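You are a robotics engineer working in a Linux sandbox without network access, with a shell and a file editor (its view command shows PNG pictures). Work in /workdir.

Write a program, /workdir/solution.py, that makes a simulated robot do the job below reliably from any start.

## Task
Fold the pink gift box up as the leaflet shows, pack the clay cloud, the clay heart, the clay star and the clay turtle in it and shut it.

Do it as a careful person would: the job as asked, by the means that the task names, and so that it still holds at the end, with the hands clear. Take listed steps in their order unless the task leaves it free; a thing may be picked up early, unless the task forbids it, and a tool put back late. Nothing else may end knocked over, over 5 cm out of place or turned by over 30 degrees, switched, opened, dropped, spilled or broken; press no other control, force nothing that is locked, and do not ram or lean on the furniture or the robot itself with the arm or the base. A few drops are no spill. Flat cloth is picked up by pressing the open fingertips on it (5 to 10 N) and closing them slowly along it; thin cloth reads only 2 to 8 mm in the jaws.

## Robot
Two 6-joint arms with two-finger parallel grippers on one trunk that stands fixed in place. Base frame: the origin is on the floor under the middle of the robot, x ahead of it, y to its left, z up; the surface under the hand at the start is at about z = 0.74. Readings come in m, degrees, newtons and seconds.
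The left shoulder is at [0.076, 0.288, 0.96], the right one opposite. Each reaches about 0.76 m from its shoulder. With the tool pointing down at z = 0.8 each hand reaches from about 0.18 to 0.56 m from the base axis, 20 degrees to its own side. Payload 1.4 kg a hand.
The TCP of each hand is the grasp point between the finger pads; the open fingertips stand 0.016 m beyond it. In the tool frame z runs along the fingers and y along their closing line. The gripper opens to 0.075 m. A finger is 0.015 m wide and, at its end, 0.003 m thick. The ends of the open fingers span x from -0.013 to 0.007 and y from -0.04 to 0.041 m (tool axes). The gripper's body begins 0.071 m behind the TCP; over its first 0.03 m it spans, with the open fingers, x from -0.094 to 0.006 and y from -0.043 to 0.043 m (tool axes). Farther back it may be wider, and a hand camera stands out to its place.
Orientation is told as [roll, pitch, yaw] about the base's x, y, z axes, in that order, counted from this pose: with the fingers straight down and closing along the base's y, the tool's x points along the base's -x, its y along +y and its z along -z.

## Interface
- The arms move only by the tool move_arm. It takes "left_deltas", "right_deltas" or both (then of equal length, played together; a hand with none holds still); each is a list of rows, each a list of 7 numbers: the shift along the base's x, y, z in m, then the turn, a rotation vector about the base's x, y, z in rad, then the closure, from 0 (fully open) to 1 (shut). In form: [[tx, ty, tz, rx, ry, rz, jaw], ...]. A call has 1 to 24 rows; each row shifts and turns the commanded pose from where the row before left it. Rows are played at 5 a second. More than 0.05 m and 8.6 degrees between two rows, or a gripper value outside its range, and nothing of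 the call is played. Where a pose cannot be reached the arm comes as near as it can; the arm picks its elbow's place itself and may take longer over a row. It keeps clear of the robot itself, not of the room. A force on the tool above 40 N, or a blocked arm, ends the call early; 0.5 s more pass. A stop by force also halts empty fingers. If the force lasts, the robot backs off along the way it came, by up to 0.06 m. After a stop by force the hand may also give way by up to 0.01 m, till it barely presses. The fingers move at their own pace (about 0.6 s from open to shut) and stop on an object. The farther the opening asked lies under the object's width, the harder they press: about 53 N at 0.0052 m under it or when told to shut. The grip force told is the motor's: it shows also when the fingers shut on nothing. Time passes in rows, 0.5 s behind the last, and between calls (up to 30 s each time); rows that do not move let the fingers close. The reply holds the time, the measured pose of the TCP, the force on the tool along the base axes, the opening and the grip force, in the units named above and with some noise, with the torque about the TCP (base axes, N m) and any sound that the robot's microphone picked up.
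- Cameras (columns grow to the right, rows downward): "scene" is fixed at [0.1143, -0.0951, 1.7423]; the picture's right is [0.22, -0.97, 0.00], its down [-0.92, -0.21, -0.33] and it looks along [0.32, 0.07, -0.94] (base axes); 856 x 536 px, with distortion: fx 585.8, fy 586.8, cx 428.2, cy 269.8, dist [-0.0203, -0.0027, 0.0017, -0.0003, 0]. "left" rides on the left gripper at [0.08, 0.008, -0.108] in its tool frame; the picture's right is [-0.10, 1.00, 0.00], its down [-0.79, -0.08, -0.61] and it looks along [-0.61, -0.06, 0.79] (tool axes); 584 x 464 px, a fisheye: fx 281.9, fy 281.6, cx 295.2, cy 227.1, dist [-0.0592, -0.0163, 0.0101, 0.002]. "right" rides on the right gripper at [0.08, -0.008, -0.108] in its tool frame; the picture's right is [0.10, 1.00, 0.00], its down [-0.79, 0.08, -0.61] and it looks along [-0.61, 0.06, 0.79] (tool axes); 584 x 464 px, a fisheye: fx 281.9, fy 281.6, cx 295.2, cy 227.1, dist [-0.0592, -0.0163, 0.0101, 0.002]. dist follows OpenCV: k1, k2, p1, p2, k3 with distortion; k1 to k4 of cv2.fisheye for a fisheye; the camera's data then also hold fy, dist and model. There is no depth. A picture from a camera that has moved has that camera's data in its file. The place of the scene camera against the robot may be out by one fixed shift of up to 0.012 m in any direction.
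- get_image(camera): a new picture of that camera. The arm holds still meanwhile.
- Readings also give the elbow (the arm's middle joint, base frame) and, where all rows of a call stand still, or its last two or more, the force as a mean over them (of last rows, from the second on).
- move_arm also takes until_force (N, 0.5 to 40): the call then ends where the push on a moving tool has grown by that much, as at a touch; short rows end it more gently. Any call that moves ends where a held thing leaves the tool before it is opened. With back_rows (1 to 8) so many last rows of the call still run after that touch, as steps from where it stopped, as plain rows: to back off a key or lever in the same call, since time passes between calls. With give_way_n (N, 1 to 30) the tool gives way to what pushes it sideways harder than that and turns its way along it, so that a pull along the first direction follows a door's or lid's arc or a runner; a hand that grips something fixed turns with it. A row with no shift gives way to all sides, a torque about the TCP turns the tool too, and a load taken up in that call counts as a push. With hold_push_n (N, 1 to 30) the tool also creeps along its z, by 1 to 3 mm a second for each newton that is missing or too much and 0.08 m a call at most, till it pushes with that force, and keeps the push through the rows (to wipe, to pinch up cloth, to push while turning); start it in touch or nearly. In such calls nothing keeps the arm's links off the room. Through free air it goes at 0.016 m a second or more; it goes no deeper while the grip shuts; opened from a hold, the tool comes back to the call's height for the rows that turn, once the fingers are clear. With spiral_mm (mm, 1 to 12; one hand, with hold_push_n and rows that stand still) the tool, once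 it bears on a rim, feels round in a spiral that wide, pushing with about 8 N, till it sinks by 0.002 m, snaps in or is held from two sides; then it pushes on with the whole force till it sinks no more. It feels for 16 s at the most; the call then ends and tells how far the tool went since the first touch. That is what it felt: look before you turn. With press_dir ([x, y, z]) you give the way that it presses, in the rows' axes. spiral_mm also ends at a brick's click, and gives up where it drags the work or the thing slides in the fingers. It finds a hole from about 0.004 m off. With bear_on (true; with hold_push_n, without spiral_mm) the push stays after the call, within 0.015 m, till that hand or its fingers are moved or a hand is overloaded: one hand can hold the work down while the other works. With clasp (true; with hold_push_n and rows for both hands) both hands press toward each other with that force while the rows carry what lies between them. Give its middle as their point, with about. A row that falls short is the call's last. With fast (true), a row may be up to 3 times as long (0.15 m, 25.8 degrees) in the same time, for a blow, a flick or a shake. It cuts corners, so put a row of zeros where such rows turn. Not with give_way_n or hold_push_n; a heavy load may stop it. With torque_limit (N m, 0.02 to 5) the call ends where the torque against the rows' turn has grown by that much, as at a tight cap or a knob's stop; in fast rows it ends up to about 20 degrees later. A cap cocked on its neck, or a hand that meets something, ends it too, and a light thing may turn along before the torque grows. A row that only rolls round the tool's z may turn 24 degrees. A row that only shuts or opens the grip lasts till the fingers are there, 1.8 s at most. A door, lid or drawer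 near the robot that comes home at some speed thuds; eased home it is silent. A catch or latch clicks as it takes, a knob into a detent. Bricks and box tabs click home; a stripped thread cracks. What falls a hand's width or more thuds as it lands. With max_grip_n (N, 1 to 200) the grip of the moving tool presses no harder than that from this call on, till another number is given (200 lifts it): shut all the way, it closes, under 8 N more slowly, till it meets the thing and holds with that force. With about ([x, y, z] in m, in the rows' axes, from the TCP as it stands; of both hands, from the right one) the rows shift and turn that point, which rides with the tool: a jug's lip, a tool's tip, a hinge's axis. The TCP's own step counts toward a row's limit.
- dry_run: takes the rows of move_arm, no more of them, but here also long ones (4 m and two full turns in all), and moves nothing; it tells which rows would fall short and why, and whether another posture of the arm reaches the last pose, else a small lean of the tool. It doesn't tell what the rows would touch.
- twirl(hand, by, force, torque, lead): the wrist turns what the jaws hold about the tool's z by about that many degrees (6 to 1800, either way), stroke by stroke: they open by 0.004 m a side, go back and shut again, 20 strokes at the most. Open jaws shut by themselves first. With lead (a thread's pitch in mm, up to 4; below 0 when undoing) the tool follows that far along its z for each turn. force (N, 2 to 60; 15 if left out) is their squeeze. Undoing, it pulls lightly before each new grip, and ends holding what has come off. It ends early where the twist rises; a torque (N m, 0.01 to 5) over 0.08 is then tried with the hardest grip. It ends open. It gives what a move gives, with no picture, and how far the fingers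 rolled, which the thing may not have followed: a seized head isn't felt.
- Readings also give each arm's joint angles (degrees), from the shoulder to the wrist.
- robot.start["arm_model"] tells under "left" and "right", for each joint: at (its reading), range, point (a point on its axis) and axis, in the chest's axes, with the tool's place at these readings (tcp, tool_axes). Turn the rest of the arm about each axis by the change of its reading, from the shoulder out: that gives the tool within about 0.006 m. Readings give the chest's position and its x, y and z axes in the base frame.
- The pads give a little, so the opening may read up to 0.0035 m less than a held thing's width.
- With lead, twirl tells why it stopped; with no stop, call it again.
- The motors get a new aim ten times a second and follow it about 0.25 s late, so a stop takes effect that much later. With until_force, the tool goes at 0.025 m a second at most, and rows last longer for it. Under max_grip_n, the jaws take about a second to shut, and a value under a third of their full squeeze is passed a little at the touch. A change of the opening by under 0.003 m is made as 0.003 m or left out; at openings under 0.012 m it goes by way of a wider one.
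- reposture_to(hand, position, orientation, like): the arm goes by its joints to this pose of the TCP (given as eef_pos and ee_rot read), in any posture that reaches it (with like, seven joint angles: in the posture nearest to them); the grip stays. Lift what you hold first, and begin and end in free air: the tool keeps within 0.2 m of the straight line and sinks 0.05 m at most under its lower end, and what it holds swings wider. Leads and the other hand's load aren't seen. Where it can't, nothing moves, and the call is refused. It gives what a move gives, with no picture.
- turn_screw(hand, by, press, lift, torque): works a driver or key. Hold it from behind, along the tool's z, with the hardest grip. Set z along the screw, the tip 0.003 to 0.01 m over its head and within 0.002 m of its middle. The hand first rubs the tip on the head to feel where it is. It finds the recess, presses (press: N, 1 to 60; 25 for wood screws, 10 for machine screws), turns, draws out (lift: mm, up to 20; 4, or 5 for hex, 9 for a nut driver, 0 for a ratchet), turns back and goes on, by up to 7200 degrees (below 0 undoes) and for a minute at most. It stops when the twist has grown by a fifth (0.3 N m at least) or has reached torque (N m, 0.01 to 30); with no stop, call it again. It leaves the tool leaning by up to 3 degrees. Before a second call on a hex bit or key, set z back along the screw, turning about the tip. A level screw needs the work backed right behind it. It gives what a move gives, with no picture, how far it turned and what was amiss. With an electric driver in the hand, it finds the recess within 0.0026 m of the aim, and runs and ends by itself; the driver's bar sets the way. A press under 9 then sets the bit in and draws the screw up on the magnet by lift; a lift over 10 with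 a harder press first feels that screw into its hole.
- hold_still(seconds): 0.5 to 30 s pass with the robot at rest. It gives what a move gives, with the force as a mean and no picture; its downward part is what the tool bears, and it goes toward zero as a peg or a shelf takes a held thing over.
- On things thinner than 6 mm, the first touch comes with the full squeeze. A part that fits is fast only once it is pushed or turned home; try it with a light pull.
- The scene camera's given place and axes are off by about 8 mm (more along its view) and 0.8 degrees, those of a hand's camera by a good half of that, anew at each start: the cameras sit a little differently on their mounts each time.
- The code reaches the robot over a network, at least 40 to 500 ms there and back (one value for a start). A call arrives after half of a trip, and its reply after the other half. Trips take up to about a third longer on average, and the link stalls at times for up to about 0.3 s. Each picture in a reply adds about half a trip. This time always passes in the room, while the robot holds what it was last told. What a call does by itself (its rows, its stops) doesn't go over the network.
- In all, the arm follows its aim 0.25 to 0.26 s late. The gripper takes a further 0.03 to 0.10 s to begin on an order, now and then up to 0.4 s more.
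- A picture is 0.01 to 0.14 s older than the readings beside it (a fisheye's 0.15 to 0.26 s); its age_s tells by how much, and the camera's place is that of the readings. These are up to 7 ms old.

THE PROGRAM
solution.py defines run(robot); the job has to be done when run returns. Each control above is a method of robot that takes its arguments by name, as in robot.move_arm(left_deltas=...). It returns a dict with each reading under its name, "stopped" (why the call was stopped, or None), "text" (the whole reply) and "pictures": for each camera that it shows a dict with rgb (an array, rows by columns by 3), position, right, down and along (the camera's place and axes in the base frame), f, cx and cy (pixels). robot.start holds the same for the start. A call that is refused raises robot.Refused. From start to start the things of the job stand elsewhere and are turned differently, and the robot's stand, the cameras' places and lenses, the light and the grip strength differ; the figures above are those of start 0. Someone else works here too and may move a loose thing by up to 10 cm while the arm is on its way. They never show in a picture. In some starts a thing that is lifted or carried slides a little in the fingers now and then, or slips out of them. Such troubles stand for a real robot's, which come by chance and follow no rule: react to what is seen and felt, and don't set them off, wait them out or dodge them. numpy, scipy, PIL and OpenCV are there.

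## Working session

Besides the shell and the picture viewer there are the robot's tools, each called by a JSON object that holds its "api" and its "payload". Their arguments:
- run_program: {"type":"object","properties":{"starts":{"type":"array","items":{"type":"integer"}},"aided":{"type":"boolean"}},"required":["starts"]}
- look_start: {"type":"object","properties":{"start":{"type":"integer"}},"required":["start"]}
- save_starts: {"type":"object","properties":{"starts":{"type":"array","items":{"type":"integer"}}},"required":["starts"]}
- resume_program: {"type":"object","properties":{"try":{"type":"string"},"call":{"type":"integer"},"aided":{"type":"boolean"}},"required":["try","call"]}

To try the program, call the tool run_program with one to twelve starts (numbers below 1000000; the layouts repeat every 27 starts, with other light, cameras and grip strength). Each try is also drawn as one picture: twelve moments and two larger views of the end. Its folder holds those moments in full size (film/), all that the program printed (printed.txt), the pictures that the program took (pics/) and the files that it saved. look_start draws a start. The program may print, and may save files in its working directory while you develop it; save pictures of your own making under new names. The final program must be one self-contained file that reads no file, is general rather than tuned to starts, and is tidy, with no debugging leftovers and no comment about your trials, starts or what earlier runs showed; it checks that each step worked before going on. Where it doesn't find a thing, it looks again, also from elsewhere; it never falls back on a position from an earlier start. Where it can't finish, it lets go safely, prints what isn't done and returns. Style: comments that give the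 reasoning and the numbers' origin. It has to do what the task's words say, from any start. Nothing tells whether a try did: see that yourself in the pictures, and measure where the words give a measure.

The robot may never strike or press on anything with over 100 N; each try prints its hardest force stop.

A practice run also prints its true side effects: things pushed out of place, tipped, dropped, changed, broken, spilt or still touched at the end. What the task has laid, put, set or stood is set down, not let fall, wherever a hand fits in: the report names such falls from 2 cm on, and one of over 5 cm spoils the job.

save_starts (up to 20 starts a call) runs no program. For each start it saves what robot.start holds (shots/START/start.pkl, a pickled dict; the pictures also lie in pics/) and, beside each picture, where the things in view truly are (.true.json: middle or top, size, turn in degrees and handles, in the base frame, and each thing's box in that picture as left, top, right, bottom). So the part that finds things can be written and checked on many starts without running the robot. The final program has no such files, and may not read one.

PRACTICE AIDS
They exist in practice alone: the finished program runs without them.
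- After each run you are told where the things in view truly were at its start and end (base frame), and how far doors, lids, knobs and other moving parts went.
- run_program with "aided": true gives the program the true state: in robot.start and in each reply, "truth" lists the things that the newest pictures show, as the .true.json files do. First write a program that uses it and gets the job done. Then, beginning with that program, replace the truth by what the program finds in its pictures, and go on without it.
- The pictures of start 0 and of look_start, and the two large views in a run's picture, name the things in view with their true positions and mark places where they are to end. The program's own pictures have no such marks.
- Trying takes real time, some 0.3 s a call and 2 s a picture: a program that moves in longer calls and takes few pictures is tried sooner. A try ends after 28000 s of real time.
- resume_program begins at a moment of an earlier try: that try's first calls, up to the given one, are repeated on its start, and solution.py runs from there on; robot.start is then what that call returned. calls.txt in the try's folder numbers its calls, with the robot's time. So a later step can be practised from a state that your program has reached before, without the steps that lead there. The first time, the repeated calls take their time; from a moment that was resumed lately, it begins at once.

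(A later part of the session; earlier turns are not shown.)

```bash
cd /workdir; cat src/e_work.py
```

```text
# ---------------------------------------------------------------------------
# Choosing how and where to do a piece of work, and bringing the card there
# ---------------------------------------------------------------------------
HOVER = 0.045  # a hand comes in from this far behind its grip
SIDES = ("left side", "right side")
WINGS = ("left wing", "right wing")
BACK_EARS = ("left back ear", "right back ear")
AROUND = 0.045  # opening of jaws that go round a panel
WALLS = np.array([0.07, 0.072])  # half the room inside the box
BORNE = np.vstack([PANELS["floor"].rim, [0.13, 0, 0]])  # the table has to bear these; the weight lies at x = 0.07
REGRIP = 100  # added to the steps of a slide that takes more than one grip


def places_around(frame):
    """A grid of places (x, y, heading) where both hands reach the box's floor, and the index of this frame in it."""
    axes = []
    for here, low, high in zip(frame[:2, 3], (0.29, -0.21), (0.55, 0.13)):
        axes.append(here + 0.02 * np.arange(min(0, np.ceil((low - here) / 0.02)), max(0, (high - here) // 0.02) + 1))
    axes.append(flat_place(frame)[2] + np.arange(-150, 151, 10))
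    index = tuple(np.abs(axis - here).argmin() for axis, here in zip(axes, flat_place(frame)))
    return np.stack(np.meshgrid(*axes, indexing="ij"), -1), index


def flood(free, start):
    """How many steps lead from the start to each free node of a grid."""
    steps = np.full(free.shape, np.inf)
    steps[start] = 0
    while True:
        farther = np.where(free, np.minimum(steps, ndimage.minimum_filter(steps, 3, mode="nearest") + 1), steps)
        if (farther == steps).all():
            return steps
        steps = farther


def flooded_path(steps, start, goal):
    """The nodes from start to goal: back through the flood, as near to the straight line as it allows."""
    path = [goal]
    while path[0] != start:
        count, node = steps[path[0]], np.array(path[0])
        line = start + (goal - np.array(start)) * (count - 1 - steps[start]) / (steps[goal] - steps[start])
        before = [other for other in np.argwhere(steps == count - 1) if np.abs(other - node).max() == 1]
        path.insert(0, tuple(min(before, key=lambda other: norm(other - line))))
    return path


def pinch(name, along, out, slant, flip):
    """A grip on a panel, in the axes of the flat blank, so far along its crease and out from it.

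    The hand comes from the panel's free end, slanted toward the crease's y; flip tells on which side its camera is.
    """
    sin, cos = sincos(slant)
    x, z = flip * np.array([-sin, cos, 0]), -np.array([cos, sin, 0])
    return PANELS[name].axes @ pose(np.column_stack([x, np.cross(z, x), z]), [out, along, 0]) @ shift(-TIP)


def upright(tip, yaw, lean=0.0, toward=None):
    """Fingers down at a point; they lean to the camera's side, or toward a given heading."""
    toward = yaw + 180 if toward is None else toward
    tilt = about(UP, toward) @ about(LEFT, lean) @ about(UP, yaw - toward)
    return pose(tilt @ TOOL_DOWN, tip) @ shift(-TIP)


def parking(arm):
    """Out of the card's and the other hand's way."""
    return upright([0.25, 0.32 * arm.side, 0.95], 10 * arm.side, 5)


class Way:
    """One way for one hand to take part in a piece of work: its poses, in the axes of the card's place."""

    def __init__(self, arm, tools, shapes, opening=0.003, touches=(), cost=0.0, **details):
        self.arm, self.shapes, self.touches, self.cost = arm, shapes, touches, cost
        self.tools = np.broadcast_to(tools, (len(shapes), 4, 4))
        self.openings = np.broadcast_to(opening, len(shapes))
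        self.wall = self.grip = None
        self.loads = []  # aims with the forces that the hand will use, where these are large
        self.give = 0.11  # an arm that yields much farther to a load counts as blocked
        self.__dict__.update(details)


Plan = collections.namedtuple("Plan", "score way helper frame node slides")


class Worker(Sight):
    """Margins are shares of what is ample: 1 is all that one could wish, 0 is touch or the end of reach."""

    def __init__(self, robot):
        super().__init__(robot)
        self.chance = np.random.default_rng(0)
        self.fickle = 0.0  # how much chance there is in a choice; more after a failure

    def in_box(self, place):
        return self.locked and (np.abs(apply(inverse(self.card.frame), place)[:2]) < WALLS).all()

    def packed(self):
        return [name for name, figure in self.figures.items() if self.in_box(figure.place)]

    def figure_balls(self, *but):
        return np.array([(*figure.place, figure.radius) for name, figure in self.figures.items()
                         if name not in but and name not in self.taken]).reshape(-1, 4)

    def margin(self, arm, tools):
        """Of reach, and of room toward stand, leaflet, wall and table."""
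        margin = np.atleast_1d(arm.spare(tools) / 15)
        good = margin > 0
        places, radii = apply(np.reshape(tools, margin.shape + (4, 4))[good], BULK[:, :3]), BULK[:, 3]
        margin[good] = np.min([margin[good], (from_stand(places) - radii).min(-1) / 0.025,
                               (self.from_room(places) - radii).min(-1) / 0.04,
                               (places[..., 2] - radii - TABLE)[:, :-1].min(-1) / 0.015], 0)
        return np.minimum(margin, 1)

    def card_margin(self, shapes, frames, berth=0.02, passing=False):
        """How clear the card is, in these shapes and places, of leaflet, stand, edge and figures (berth is ample)."""
        rims = np.vstack([shape.rims() for shape in shapes])
        outline = rims[cv2.convexHull(rims[:, :2].astype("float32"), returnPoints=False)[:, 0]]
        outline = np.linspace(outline, np.roll(outline, 1, 0), 4, endpoint=False).reshape(-1, 3)
        points = apply(frames, outline)
        margin = np.min([self.from_room(points).min(-1) / 0.02, (points[..., 0].min(-1) - 0.1) / 0.02,
                         self.from_edge(apply(frames, BORNE)) / 0.03], 0)
        if rims[:, 2].max() > 0.12:
            margin = np.minimum(margin, apply(frames, rims[rims[:, 2] > 0.12])[..., 0].min(-1) / 0.02 - STAND[0] / 0.02)
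        if passing:
            rims = rims[rims[:, 2] < 2 * FIGURE_HEIGHT]  # the open lid may pass over a figure
        for *place, radius in self.figure_balls(*self.packed()):
            local = apply(inverse(frames), np.array(place))
            margin = np.minimum(margin, (cdist(local[:, :2], rims[:, :2]).min(1) - radius) / berth)
        return np.minimum(margin, 1)

    def own_margin(self, way):
        """Of the hand toward the card. Fingertips have to come near it, so they count as thinner."""
        margin = 1.0
        for tool, shape, opening in zip(way.tools, way.shapes, way.openings):
            hand = hand_balls(opening)
            hand[:, 3] -= np.interp(hand[:, 2], [-0.045, -0.015], [0, 0.009])
            margin = min(margin, shape.clearance(moved(hand, tool), way.touches) / 0.012)
        return margin

    def margins(self, way, frames):
        tips = apply(way.tools, TIP)
        # Fingertips that bear on flat card need the table under it.
        margin = np.minimum(self.own_margin(way), self.from_edge(apply(frames, tips[tips[:, 2] < 0.012])) / 0.02)
        for tool in np.unique(way.tools, axis=0):
            good = margin > 0
            if good.any():
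                margin[good] = np.minimum(margin[good], self.margin(way.arm, frames[good] @ tool))
        for load in way.loads:
            good = margin > 0
            if good.any() and load.force.any():
                # Under a load the pose asked for lies beyond the true one, and the robot keeps that one off its stand.
                aim = load.within(frames[good])
                asked = way.arm.chain.forward(way.arm.bearing(aim) + way.arm.offsets)[0]
                margin[good] = np.min([margin[good], (way.give - norm((asked - aim.tool)[:, :3, 3])) / 0.03,
                                       (from_stand(apply(asked, BULK[:, :3])) - BULK[:, 3]).min(-1) / 0.025], 0)
        return margin

    def joint_margin(self, ways, shapes, frame):
        """Of whole arms toward each other, the card and the figures."""
        margin, figures = 1, self.figure_balls(*self.packed())
        for way in ways:
            # In a wide turn the wrist may pass through poses that it cannot take.
            halves = [between(a, b, share) for a, b in zip(way.tools, way.tools[1:]) for share in (0.25, 0.5, 0.75)]
            margin = min(margin, (way.arm.spare(frame @ np.array(halves or way.tools)).min() + 1) / 8)
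        for number, shape in enumerate(shapes):
            # A way with one pose keeps it; one with fewer poses than there are shapes has left by then.
            arms = [way.arm.balls(way.arm.solve(frame @ way.tools[number % len(way.tools)])[0],
                                  hand_balls(way.openings[number % len(way.tools)]))
                    for way in ways if not 1 < len(way.tools) <= number]
            for balls in arms:
                # Fingers are meant to come near the card; their roots may lie against it.
                stout = moved(balls[balls[:, 3] > 0.0095], inverse(frame))
                stout[:, 3] -= 0.009 * (stout[:, 3] < 0.013)
                margin = min(margin, shape.clearance(stout) / 0.012, apart(balls, figures) / 0.01,
                             (self.from_room(balls[:, :3]) - balls[:, 3]).min() / 0.02)
            if len(arms) == 2:
                margin = min(margin, (apart(*arms) - 0.01) / 0.04)
        if len(ways) == 2 and margin > 0:
            # In a wide turn a hand may sweep through the other one, unless that has let go of its wall and is parked.
            for number in range(1, len(ways[1].tools if ways[1].wall and len(ways[1].tools) > 1 else shapes)):
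                pairs = [way.tools[[min(n, len(way.tools) - 1) for n in (number - 1, number)]] for way in ways]
                count = 1 + int(np.degrees(norm(gap(*pairs[0])[3:])) / 22)
                for share in np.arange(1, count) / count:
                    arms = [way.arm.balls(way.arm.solve(frame @ between(*pair, share))[0], hand_balls(way.openings[-1]))
                            for way, pair in zip(ways, pairs)]
                    margin = min(margin, (apart(*arms) - 0.01) / 0.04)
        if len(ways) == 2 and all(way.loads for way in ways) and margin > 0:
            # The robot keeps the poses that are asked for apart, and under a load these lie far beyond the true ones.
            for aims in itertools.product(ways[0].loads, ways[1].loads[:1]):
                arms = [way.arm.balls(way.arm.bearing(aim.within(frame)) + way.arm.offsets, hand_balls(way.openings[0]))
                        for way, aim in zip(ways, aims)]
                margin = min(margin, apart(*arms) / 0.08)
        return margin

    def robot_allows(self, ways, frame):
        """The robot keeps its arms farther apart than their shapes need, and goes by the poses asked for; ask it."""
        aims = [way.loads or [Aim(tool) for tool in way.tools] for way in ways]
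        count = len(aims[0]) if ways[1].loads or len(aims[1]) == 1 else min(map(len, aims))
        rows = {}
        for way, some in zip(ways, aims):
            arm = way.arm
            path = [Aim(way.tools[0])] + (some[:count] if len(some) >= count else some[:1] * count)
            tools = [arm.command] + [arm.chain.forward(arm.bearing(aim.within(frame)))[0] for aim in path]
            rows[arm.name + "_deltas"] = [[*map(float, gap(a, b)), 0.5] for a, b in zip(tools, tools[1:])]
        try:
            text = self.robot.dry_run(**rows)["text"]
        except self.robot.Refused:
            return True
        return "other arm" not in text or "(row 1:" in text

    def holds(self, way):
        return self.holder and self.holder.arm is way.arm and np.array_equal(self.holder.grip, way.grip)

    def taking_margin(self, way, frame):
        """Of a hand that comes to a new grip on a wall, while the other is parked."""
        if not way.wall or self.holds(way):
            return 1
        other, shapes = self.other(way.arm), way.shapes[:1] * 2
        taking = Way(way.arm, [way.tools[0], backed(way.tools[0], HOVER)], shapes, 0.036, way.touches)
        parked = Way(other, inverse(frame) @ parking(other), shapes, OPEN)
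        return min(self.margins(taking, frame[None])[0], self.joint_margin([taking, parked], shapes, frame))

    def roomy_places(self):
        """The grid of places as frames, the card's node in it, and where the card has room."""
        places, here = places_around(self.card.frame)
        frames = place_at(*np.moveaxis(places, -1, 0))
        room = self.card_margin([self.shape()], frames.reshape(-1, 4, 4), passing=True).reshape(places.shape[:3])
        return frames, here, room >= min(0.3, room[here] - 0.1)

    def slides(self, grips):
        """For each of these grips that can be had now: in how many steps it slides the card to each place."""
        frames, here, roomy = self.roomy_places()
        found = []
        for way in grips:
            if self.taking_margin(way, frames[here]) > 0.2:
                reach = np.full(roomy.shape, -np.inf)
                reach[roomy] = self.margin(way.arm, frames[roomy] @ way.tools[0])
                found.append((way, flood(reach >= min(0.3, reach[here] - 0.1), here), reach))
        return found

    def choose(self, ways, helps=(), slides=(), heading=np.inf, berth=0.02):
        """The best of these ways, the best help by the other hand, and the best place that the card can be slid to."""
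        places, here = places_around(self.card.frame)
        steps = np.min([flood(np.zeros(places.shape[:3], bool), here)] + [slide[1] for slide in slides], 0)
        nodes = np.argwhere((steps < np.inf) & (np.abs(places[..., 2]) <= heading))
        if not len(nodes):
            raise Trouble("no room to turn the card")
        frames = place_at(*places[tuple(nodes.T)].T)
        room = self.card_margin(ways[0].shapes + ways[-1].shapes, frames, berth) if slides else np.ones(1)
        nodes, frames, room = nodes[room > 0], frames[room > 0], room[room > 0]
        # Sliding the card far costs time and is a risk; so is a new grip.
        away = norm(nodes - here)
        toll = (0.018 * away + 0.04 * (away > 0) + 0.15 * (steps[tuple(nodes.T)] >= REGRIP)
                + self.fickle * self.chance.random(len(nodes)))

        def rated(candidates):
            found = [(way, np.minimum(room, self.margins(way, frames))) for way in candidates]
            return [(way, margin, way.cost + self.fickle * self.chance.random())
                    for way, margin in found if margin.max(initial=0) > 0]

        options = []
        helpers = rated(helps) if helps else [(None, room, 0)]
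        for (way, first, cost), (helper, second, more) in itertools.product(rated(ways), helpers):
            if helper is None or helper.arm is not way.arm:
                margin = np.minimum(first, second)
                best = np.argmax(np.where(margin > 0, margin - toll, -9))
                if margin[best] > 0:
                    options.append((margin[best], toll[best] + cost + more, way, helper, best))
        checked = []
        for margin, cost, way, helper, best in sorted(options, key=lambda option: option[1] - option[0])[:1200]:
            if sum(plan.score >= margin - cost for plan in checked) >= 12:
                break
            margin = min(margin, self.joint_margin([way, helper] if helper else [way], way.shapes, frames[best]))
            if margin > 0:
                margin = min(margin, 3 * self.taking_margin(helper or way, frames[best]))
            if margin > 0:
                checked.append(Plan(margin - cost, way, helper, frames[best], tuple(nodes[best]), slides))
        for plan in sorted(checked, key=lambda plan: -plan.score)[:40]:
            if plan.helper is None or self.robot_allows([plan.way, plan.helper], plan.frame):
                return plan
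        raise Trouble("no way to reach it")

    @staticmethod
    def best_of(planner, choices):
        plans = []
        for choice in choices:
            with contextlib.suppress(Trouble):
                plans.append(planner(choice))
        if not plans:
            raise Trouble("no way to reach it")
        return max(plans, key=lambda plan: plan.score)

    def shape(self):
        """The card as it is, in the axes of its place."""
        return Card(np.eye(4), self.card.angles)

    def wall_grips(self, walls, shapes=None):
        """Ways to hold the card by a standing wall; the present one is the cheapest."""
        shapes = shapes or [self.shape()]
        grips = []
        for arm, wall, along, slant, flip in itertools.product(
                self.arms, walls, (-0.025, 0.025), (-42, -28, -12, 12, 28, 42), (1, -1)):
            if flip * slant > -20:
                grips.append((arm, wall, pinch(wall, along, 0.026, slant, flip), 0.15))
        if self.holder and self.holder.wall in walls:
            grips.append((self.holder.arm, self.holder.wall, self.holder.grip, 0))
        return [Way(arm, [shape.frames[wall] @ grip for shape in shapes], shapes, 0.009 if wall == "front" else 0.003,
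                    [wall] + ["rim", "inner", "left front ear", "right front ear"] * (wall == "front"),
                    cost, wall=wall, grip=grip) for arm, wall, grip, cost in grips]

    def any_slides(self):
        """For the flat blank and after a failure, a last entry without a grip adds places that take several slides."""
        grips = self.wall_grips(["front"] * self.locked + [name for name in SIDES if self.card.angles[name] > 45])
        slides = self.slides(grips)
        if not grips or slides and self.fickle:
            _, here, roomy = self.roomy_places()
            slides.append((None, REGRIP + flood(roomy, here), roomy))
        return slides

    def travel(self, arm, tool, opening=None, load=(), card=None):
        """Through free air, by the joints, to a pose in the base frame; load is what the hand holds, as balls."""
        end, spare = arm.solve(tool)
        if spare < 0:
            raise Trouble(f"the {arm.name} hand cannot reach that far")
        opening = arm.wanted_opening if opening is None else opening
        hand = np.vstack([hand_balls(opening), *load])
        other, figures, card = self.other(arm).balls(), self.figure_balls(), card or self.card

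        def clearance(joints):
            balls = arm.balls(joints, hand)
            places, radii = balls[:, :3], balls[:, 3]
            stand = np.where(places[:, 2] - radii < 1.0, from_stand(places), 1)  # the upper arm rises from it
            fixed = np.min([places[:, 2] - TABLE, stand, self.from_room(places) - 0.005], 0) - radii
            return min(fixed.min(), apart(balls, figures),
                       apart(balls, other) - 0.03, card.clearance(balls) if card else 1)

        if clearance(end) < -0.025:
            raise Trouble(f"there is no room for the {arm.name} hand")
        path, arm.trim = [arm.goal + arm.offsets], np.zeros(6)
        for joints in route(arm, end, clearance)[1:]:
            count = 1 + int(np.abs((joints - path[-1]) / [0.08, 0.08, 0.09, 0.11, 0.11, 0.13]).max())
            path += list(np.linspace(path[-1], joints, count + 1)[1:])
        # Jaws that opened within the box would bend its ears out.
        free = next((n for n, joints in enumerate(path) if opening <= arm.wanted_opening or clearance(joints) > 0.012),
                    len(path) - 1)
        self.move({arm: [Aim(tool, opening=opening if n >= free else None)
                         for n, tool in enumerate(arm.chain.forward(np.array(path[1:] + path[-1:]))[0])]}, step=0.045)
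        arm.rebase()

    def park(self, *arms):
        for arm in arms:
            if norm(gap(arm.aim.tool, parking(arm))[:3]) > 0.03:
                self.travel(arm, parking(arm))

    def look_round(self):
        """The card from the scene's camera and from both hands, and the figures anew."""
        self.park(*self.arms)
        for figure in self.figures.values():
            figure.spread = 0.05
        # The scene's camera is too far off to tell creases, but it shows where the hands are to look.
        pictures, before = [self.picture(None)], (self.state.copy(), self.covariance.copy())
        self.study(pictures, 0.24, 177)
        for arm in self.arms:
            for lean, yaw in ((25, -45), (10, -20), (20, 0)):
                # After a failure the hands look from elsewhere.
                *astray, turned = self.fickle * self.chance.uniform(-1, 1, 4) * [0.12, 0.12, 0.04, 60]
                place = np.clip(self.card.frame[:3, 3] + [-0.03, 0.09 * arm.side, 0.2], [0.3, -0.25, 0], [0.46, 0.2, 1])
                with contextlib.suppress(Trouble):
                    self.travel(arm, upright(place + astray, yaw * arm.side + turned, lean), OPEN)
                    pictures.insert(0, self.picture(arm))
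                    break
            self.park(arm)
        self.state, self.covariance = self.reset(PLACE, self.state[PLACE], [0.015, 0.015, 0.07], *before)
        found = self.study(pictures, 0.24, 177)
        for picture in pictures:
            self.spot_figures(picture)
        if not found:
            raise Trouble("the card is not to be made out")

    def on_card(self, aim):
        return (aim if isinstance(aim, Aim) else Aim(aim)).within(self.card.frame)

    def hover(self, arm, tool, opening):
        """Goes to a pose in the card's axes and looks; follows the card if it proves to be elsewhere."""
        for _ in range(3):
            self.travel(arm, self.card.frame @ tool, opening)
            self.look(arm)
            if norm(gap(arm.tool, self.card.frame @ tool)[:3]) < 0.02:
                return
        raise Trouble("the card is not where it was seen")

    def clamp(self, arm, aim=None):
        """Shuts the jaws on card. Empty they read 0, on one ply 2.3 mm."""
        arm.wanted_opening = 0
        self.move({arm: aim or arm.aim}, step=0.004, rest=4, max_grip_n=50)
        self.check_grip(arm)

    @staticmethod
    def check_grip(arm):
        if not 0.001 < arm.opening < 0.013:
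            raise Trouble(f"the {arm.name} hand has no hold of the card")

    def open_and_leave(self, arm):
        self.move({arm: Aim(arm.aim.tool, opening=arm.wanted_opening)})
        self.jaws(arm, np.clip(arm.opening + 0.014, 0.03, OPEN))
        tools = [backed(arm.aim.tool, distance) for distance in (0.015, 0.03, HOVER)]
        self.move({arm: [Aim(tool) for tool in tools if arm.spare(tool) > 0] or arm.aim}, step=0.015)

    def let_go(self):
        if self.holder:
            arm, self.holder = self.holder.arm, None
            self.open_and_leave(arm)
            self.believe(self.card)

    def take(self, way):
        if not self.holds(way):
            self.let_go()
            self.park(self.other(way.arm))
            self.hover(way.arm, backed(self.shape().frames[way.wall] @ way.grip, HOVER), 0.036)
            self.move({way.arm: Aim(self.card.frames[way.wall] @ way.grip)})
            self.settle(way.arm, 0.003)
            self.clamp(way.arm)
            self.holder = way

    def bring(self, plan):
        """Slides the card to the plan's place, if it is not there; then the helper takes its wall."""
        places, here = places_around(self.card.frame)
        if plan.node != here:
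            goal, slides = plan.node, [slide for slide in plan.slides if slide[0]]
            if not slides:
                self.shove([place_at(*places[node]) for node in flooded_path(plan.slides[0][1], here, goal)])
                raise Again
            if all(steps[goal] == np.inf for _, steps, _ in slides):
                # No one grip takes the card all the way, so it goes as far as one does.
                onward = flood(plan.slides[-1][2], goal)
                left = np.min([np.where(steps < np.inf, onward - 3 * reach, np.inf) for _, steps, reach in slides], 0)
                goal = np.unravel_index(left.argmin(), left.shape)

            def toll(slide):
                way, steps, reach = slide
                keeps = plan.helper and plan.helper.wall == way.wall and plan.helper.arm is way.arm \
                    and np.array_equal(plan.helper.grip, way.grip)
                return 0.02 * steps[goal] + way.cost - 0.15 * bool(keeps) - 0.5 * min(reach[here], reach[goal])

            way, steps, _ = min((slide for slide in slides if slide[1][goal] < np.inf), key=toll)
            self.slide(way, [place_at(*places[node]) for node in flooded_path(steps, here, goal)])
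            if goal != plan.node:
                raise Again
        if plan.helper and plan.helper.wall:
            self.take(plan.helper)

    def slide(self, way, frames):
        arm = way.arm
        self.take(way)
        self.park(self.other(arm))
        held = inverse(self.card.frame) @ arm.aim.tool
        self.move({arm: [Aim(frame @ held) for frame in frames]}, step=0.02, rest=1)
        for name in self.packed():
            self.figures[name].place = apply(frames[-1] @ inverse(self.card.frame), self.figures[name].place)
        self.believe(self.card.at(frames[-1]), 0.008)
        self.check_grip(arm)

    def plan_shove(self, frames):
        """A spot of the flat blank for each hand; small panels turn most easily under a finger."""
        shapes = [self.shape().at(inverse(self.card.frame) @ frame) for frame in frames]
        spots = [(-0.165, 0.045), (0, 0.05), (0.18, 0.04), (0.21, 0.092)]
        if max(self.card.angles[name] for name in SIDES) < 8:
            spots += [(-0.108, 0.1), (0, 0.105), (0.108, 0.1)]
        ways = {arm: [] for arm in self.arms}
        for arm, (x, y), s, yaw, lean in itertools.product(self.arms, spots, (1, -1), range(0, 360, 60), (0, 15, 30)):
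            tips = apply(np.array(frames), np.array([x, s * y, 0.004]))
            toward = np.degrees(np.arctan2(*(arm.chain.foot - tips).T[1::-1]))
            tools = inverse(self.card.frame) @ upright(tips, toward + yaw, lean, toward)
            cost = lean / 200 + 0.3 * (y < 0.06) - 3 * arm.side * tips[:, 1].mean()
            ways[arm].append(Way(arm, tools, shapes, 0, NAMES, cost))
        return self.choose(ways[self.left], ways[self.right])

    def shove(self, frames):
        """Card clings to fingertips more than to the table. Both hands press on the blank, as one could not turn it."""
        for count in sorted({len(frames), *np.linspace(2, len(frames), 4).astype(int)}, reverse=True):
            with contextlib.suppress(Trouble):
                frames = frames[:count]
                _, *ways, _, _, _ = self.plan_shove(frames)
                break
        else:
            raise Trouble("no way to slide the blank")
        self.park(*self.arms)
        for way in ways:
            self.hover(way.arm, backed(way.tools[0], 0.025), 0)
        paths = {}
        for way in ways:
            # The table's friction is half of what presses the card on it.
            pulls = 0.5 * unit(np.diff(way.tools[:, :3, 3], axis=0) + 1e-9)
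            paths[way.arm] = [self.on_card(Aim(tool, 8 * (pull - UP))) for tool, pull in zip(way.tools, [0, *pulls])]
        self.move({way.arm: [self.on_card(way.tools[0]), paths[way.arm][0]] for way in ways}, step=0.007)
        self.move(paths, step=0.008, rest=1)
        self.lift_off(*self.arms)
        self.believe(self.card.at(frames[-1]), 0.02)
        self.look_round()

    def presses(self, spots, shapes, newtons, height=0.005):
        """Ways to hold the card down with shut fingertips."""
        flat = [name for name in NAMES if all(abs(shape.frames[name][2, 2]) > 0.99 for shape in shapes)]
        leans = [(0, 0)] + list(itertools.product((12, 24), range(0, 360, 45)))
        tools = [(upright([*spot, height], yaw, lean, toward), lean)
                 for spot, yaw, (lean, toward) in itertools.product(spots, range(0, 360, 45), leans)]
        return [Way(arm, tool, shapes, 0, flat, lean / 300, loads=[Aim(tool, -newtons * UP)])
                for arm in self.arms for tool, lean in tools]

    def press(self, way):
        self.hover(way.arm, backed(way.tools[0], 0.025), way.openings[0])
        self.move({way.arm: [self.on_card(way.tools[0]), self.on_card(way.loads[-1])]}, step=0.007)

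    def lift_off(self, *arms):
        self.move({arm: [Aim(arm.aim.tool), Aim(backed(arm.aim.tool, 0.025))] for arm in arms})
```

```bash
cd /workdir; grep -n "STEP" runs/076_start139/log.txt | tail -12; awk '/STEP .* packing/{f=1} f' runs/076_start139/log.txt | cut -c1-220 | head -90
```

```text
115:STEP 439 t=932 rolling the front over
152:STEP 544 t=1061 raising the back
159:STEP 577 t=1130 bending the left wing
164:STEP 596 t=1174 bending the right wing
171:STEP 630 t=1244 bending the flap
179:STEP 666 t=1320 packing the cloud
188:STEP 691 t=1371 packing the star
196:STEP 712 t=1421 packing the turtle
204:STEP 734 t=1480 packing the heart
215:STEP 763 t=1547 packing the heart
222:STEP 777 t=1577 shutting the lid
231:STEP 831 t=1695 None
STEP 666 t=1320 packing the cloud
   plan  left [  0.41  -0.05 -90.75] score 0.90 None 0.2s
   look 675 l ok 4/1 [11 13  3] 
   grasp 682 cloud left rel 91 lean 1 tilt 0 at [  1.1 -10.2   5. ] tipz -1.8 op 30.2 g 8
      then 30.2 g 7
      then 30.2 g 8
   look 691 l ok 133/9 [7 9 1] 
  state [  0.405  -0.045 -91.795] front=90 rim=90 inner=90 back=28 flap=73 ls=90 lfe=90 lbe=87 lw=89 rs=90 rfe=90 rbe=89 rw=92
  figs heart [322 427][-9  7] star [381 358][-3  6] turtle [261 360][0 8] cloud [369 -72][5 7]
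STEP 691 t=1371 packing the star
   look 696 l ok 0/0 [7 9 1] 
   grasp 702 star left rel 128 lean 1 tilt 0 at [ 3.6 -0.8  4.8] tipz -2.2 op 36.7 g 11
      then 36.7 g 11
      then 36.7 g 11
   look 712 l ok 92/8 [7 9 1] 
  state [  0.403  -0.046 -91.876] front=90 rim=90 inner=90 back=29 flap=73 ls=90 lfe=90 lbe=88 lw=90 rs=90 rfe=90 rbe=89 rw=92
  figs heart [341 428][10  8] star [376  -8][ 4 10] turtle [263 360][2 8] cloud [379 -70][17 10]
STEP 712 t=1421 packing the turtle
   look 716 l ok 0/0 [7 9 1] 
   grasp 722 turtle left rel 176 lean 1 tilt 0 at [ 5.5 -5.5  5.8] tipz -1.1 op 31.0 g 16
      then 31.0 g 16
      then 31.0 g 16
   look 734 l ok 154/6 [8 9 1] 
  state [  0.404  -0.047 -91.724] front=90 rim=90 inner=90 back=30 flap=73 ls=90 lfe=90 lbe=88 lw=91 rs=90 rfe=90 rbe=89 rw=92
  figs heart [341 428][10  8] star [376  -8][ 3 10] turtle [440 -28][7 8] cloud [370 -72][7 8]
STEP 734 t=1480 packing the heart
   look 738 l ok 133/2 [ 9 10  1] 
   grasp 743 heart left rel 164 lean 0 tilt 0 at [-8.6 -9.   5.6] tipz -1.3 op 34.6 g 15
      then 34.6 g 15
   !! 747 {'stopped': 'stopped in row 19 (left hand): the held thing left the tool; the commanded pose is now the measured one'}
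Trouble in packing the heart: stopped in row 19 (left hand): the held thing left the tool; the commanded pose is now the measured one
   at 747 [('<lambda>', 2703), ('pack', 2581), ('carry', 2510), ('travel', 1541), ('move', 577), ('play', 607)]
   look 755 s ok 183/0 [10  9  1] 
   look 763 rls ok 544/9 [10  9  1] 
  state [  0.406  -0.047 -91.716] front=90 rim=90 inner=90 back=29 flap=73 ls=90 lfe=90 lbe=88 lw=91 rs=90 rfe=90 rbe=89 rw=91
  figs heart [410 -95][ 8 11] star [379  -9][6 9] turtle [439 -30][6 6] cloud [372 -72][9 8]
STEP 763 t=1547 packing the heart
   look 766 r ok 139/20 x7 [11 11  0] 
   grasp 770 heart right rel 50 lean 0 tilt 0 at [  0.6 -13.2   6.3] tipz 2.2 op 34.4 g 14
      then 34.4 g 15
      then 34.4 g 14
   look 777 r ok 105/1 [9 8 1] 
  state [  0.407  -0.048 -91.996] front=90 rim=90 inner=90 back=26 lid=3 flap=74 ls=90 lfe=90 lbe=89 lw=90 rs=90 rfe=90 rbe=89 rw=91
STEP 777 t=1577 shutting the lid
   plan  right [  0.39  -0.09 -92.  ] score 0.42 ('front', 0.15) 4.7s
   look 782 l ok 129/17 [9 8 1] 
   look 791 l ok 135/9 [11 11  1] 
   look 798 r ok 155/4 [12  6  1] 
   peek 820 off [11  7  2] tilt 0 flap=87 front=89 inner=93 ls=90 lw=92 lid=93 rbe=90 rs=90 rw=91 rim=87
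   look 823 s ok 186/1 x15 [10  8  1] 
   look 831 rls ok 480/19 x15 [9 8 1] lid=93-6 flap=87-14
  state [  0.389  -0.08  -92.939] front=90 rim=90 inner=90 back=91 lid=87 flap=73 ls=90 lfe=90 lbe=88 lw=91 rs=90 rfe=90 rbe=89 rw=91
STEP 831 t=1695 None
The box is folded, packed and shut.
```

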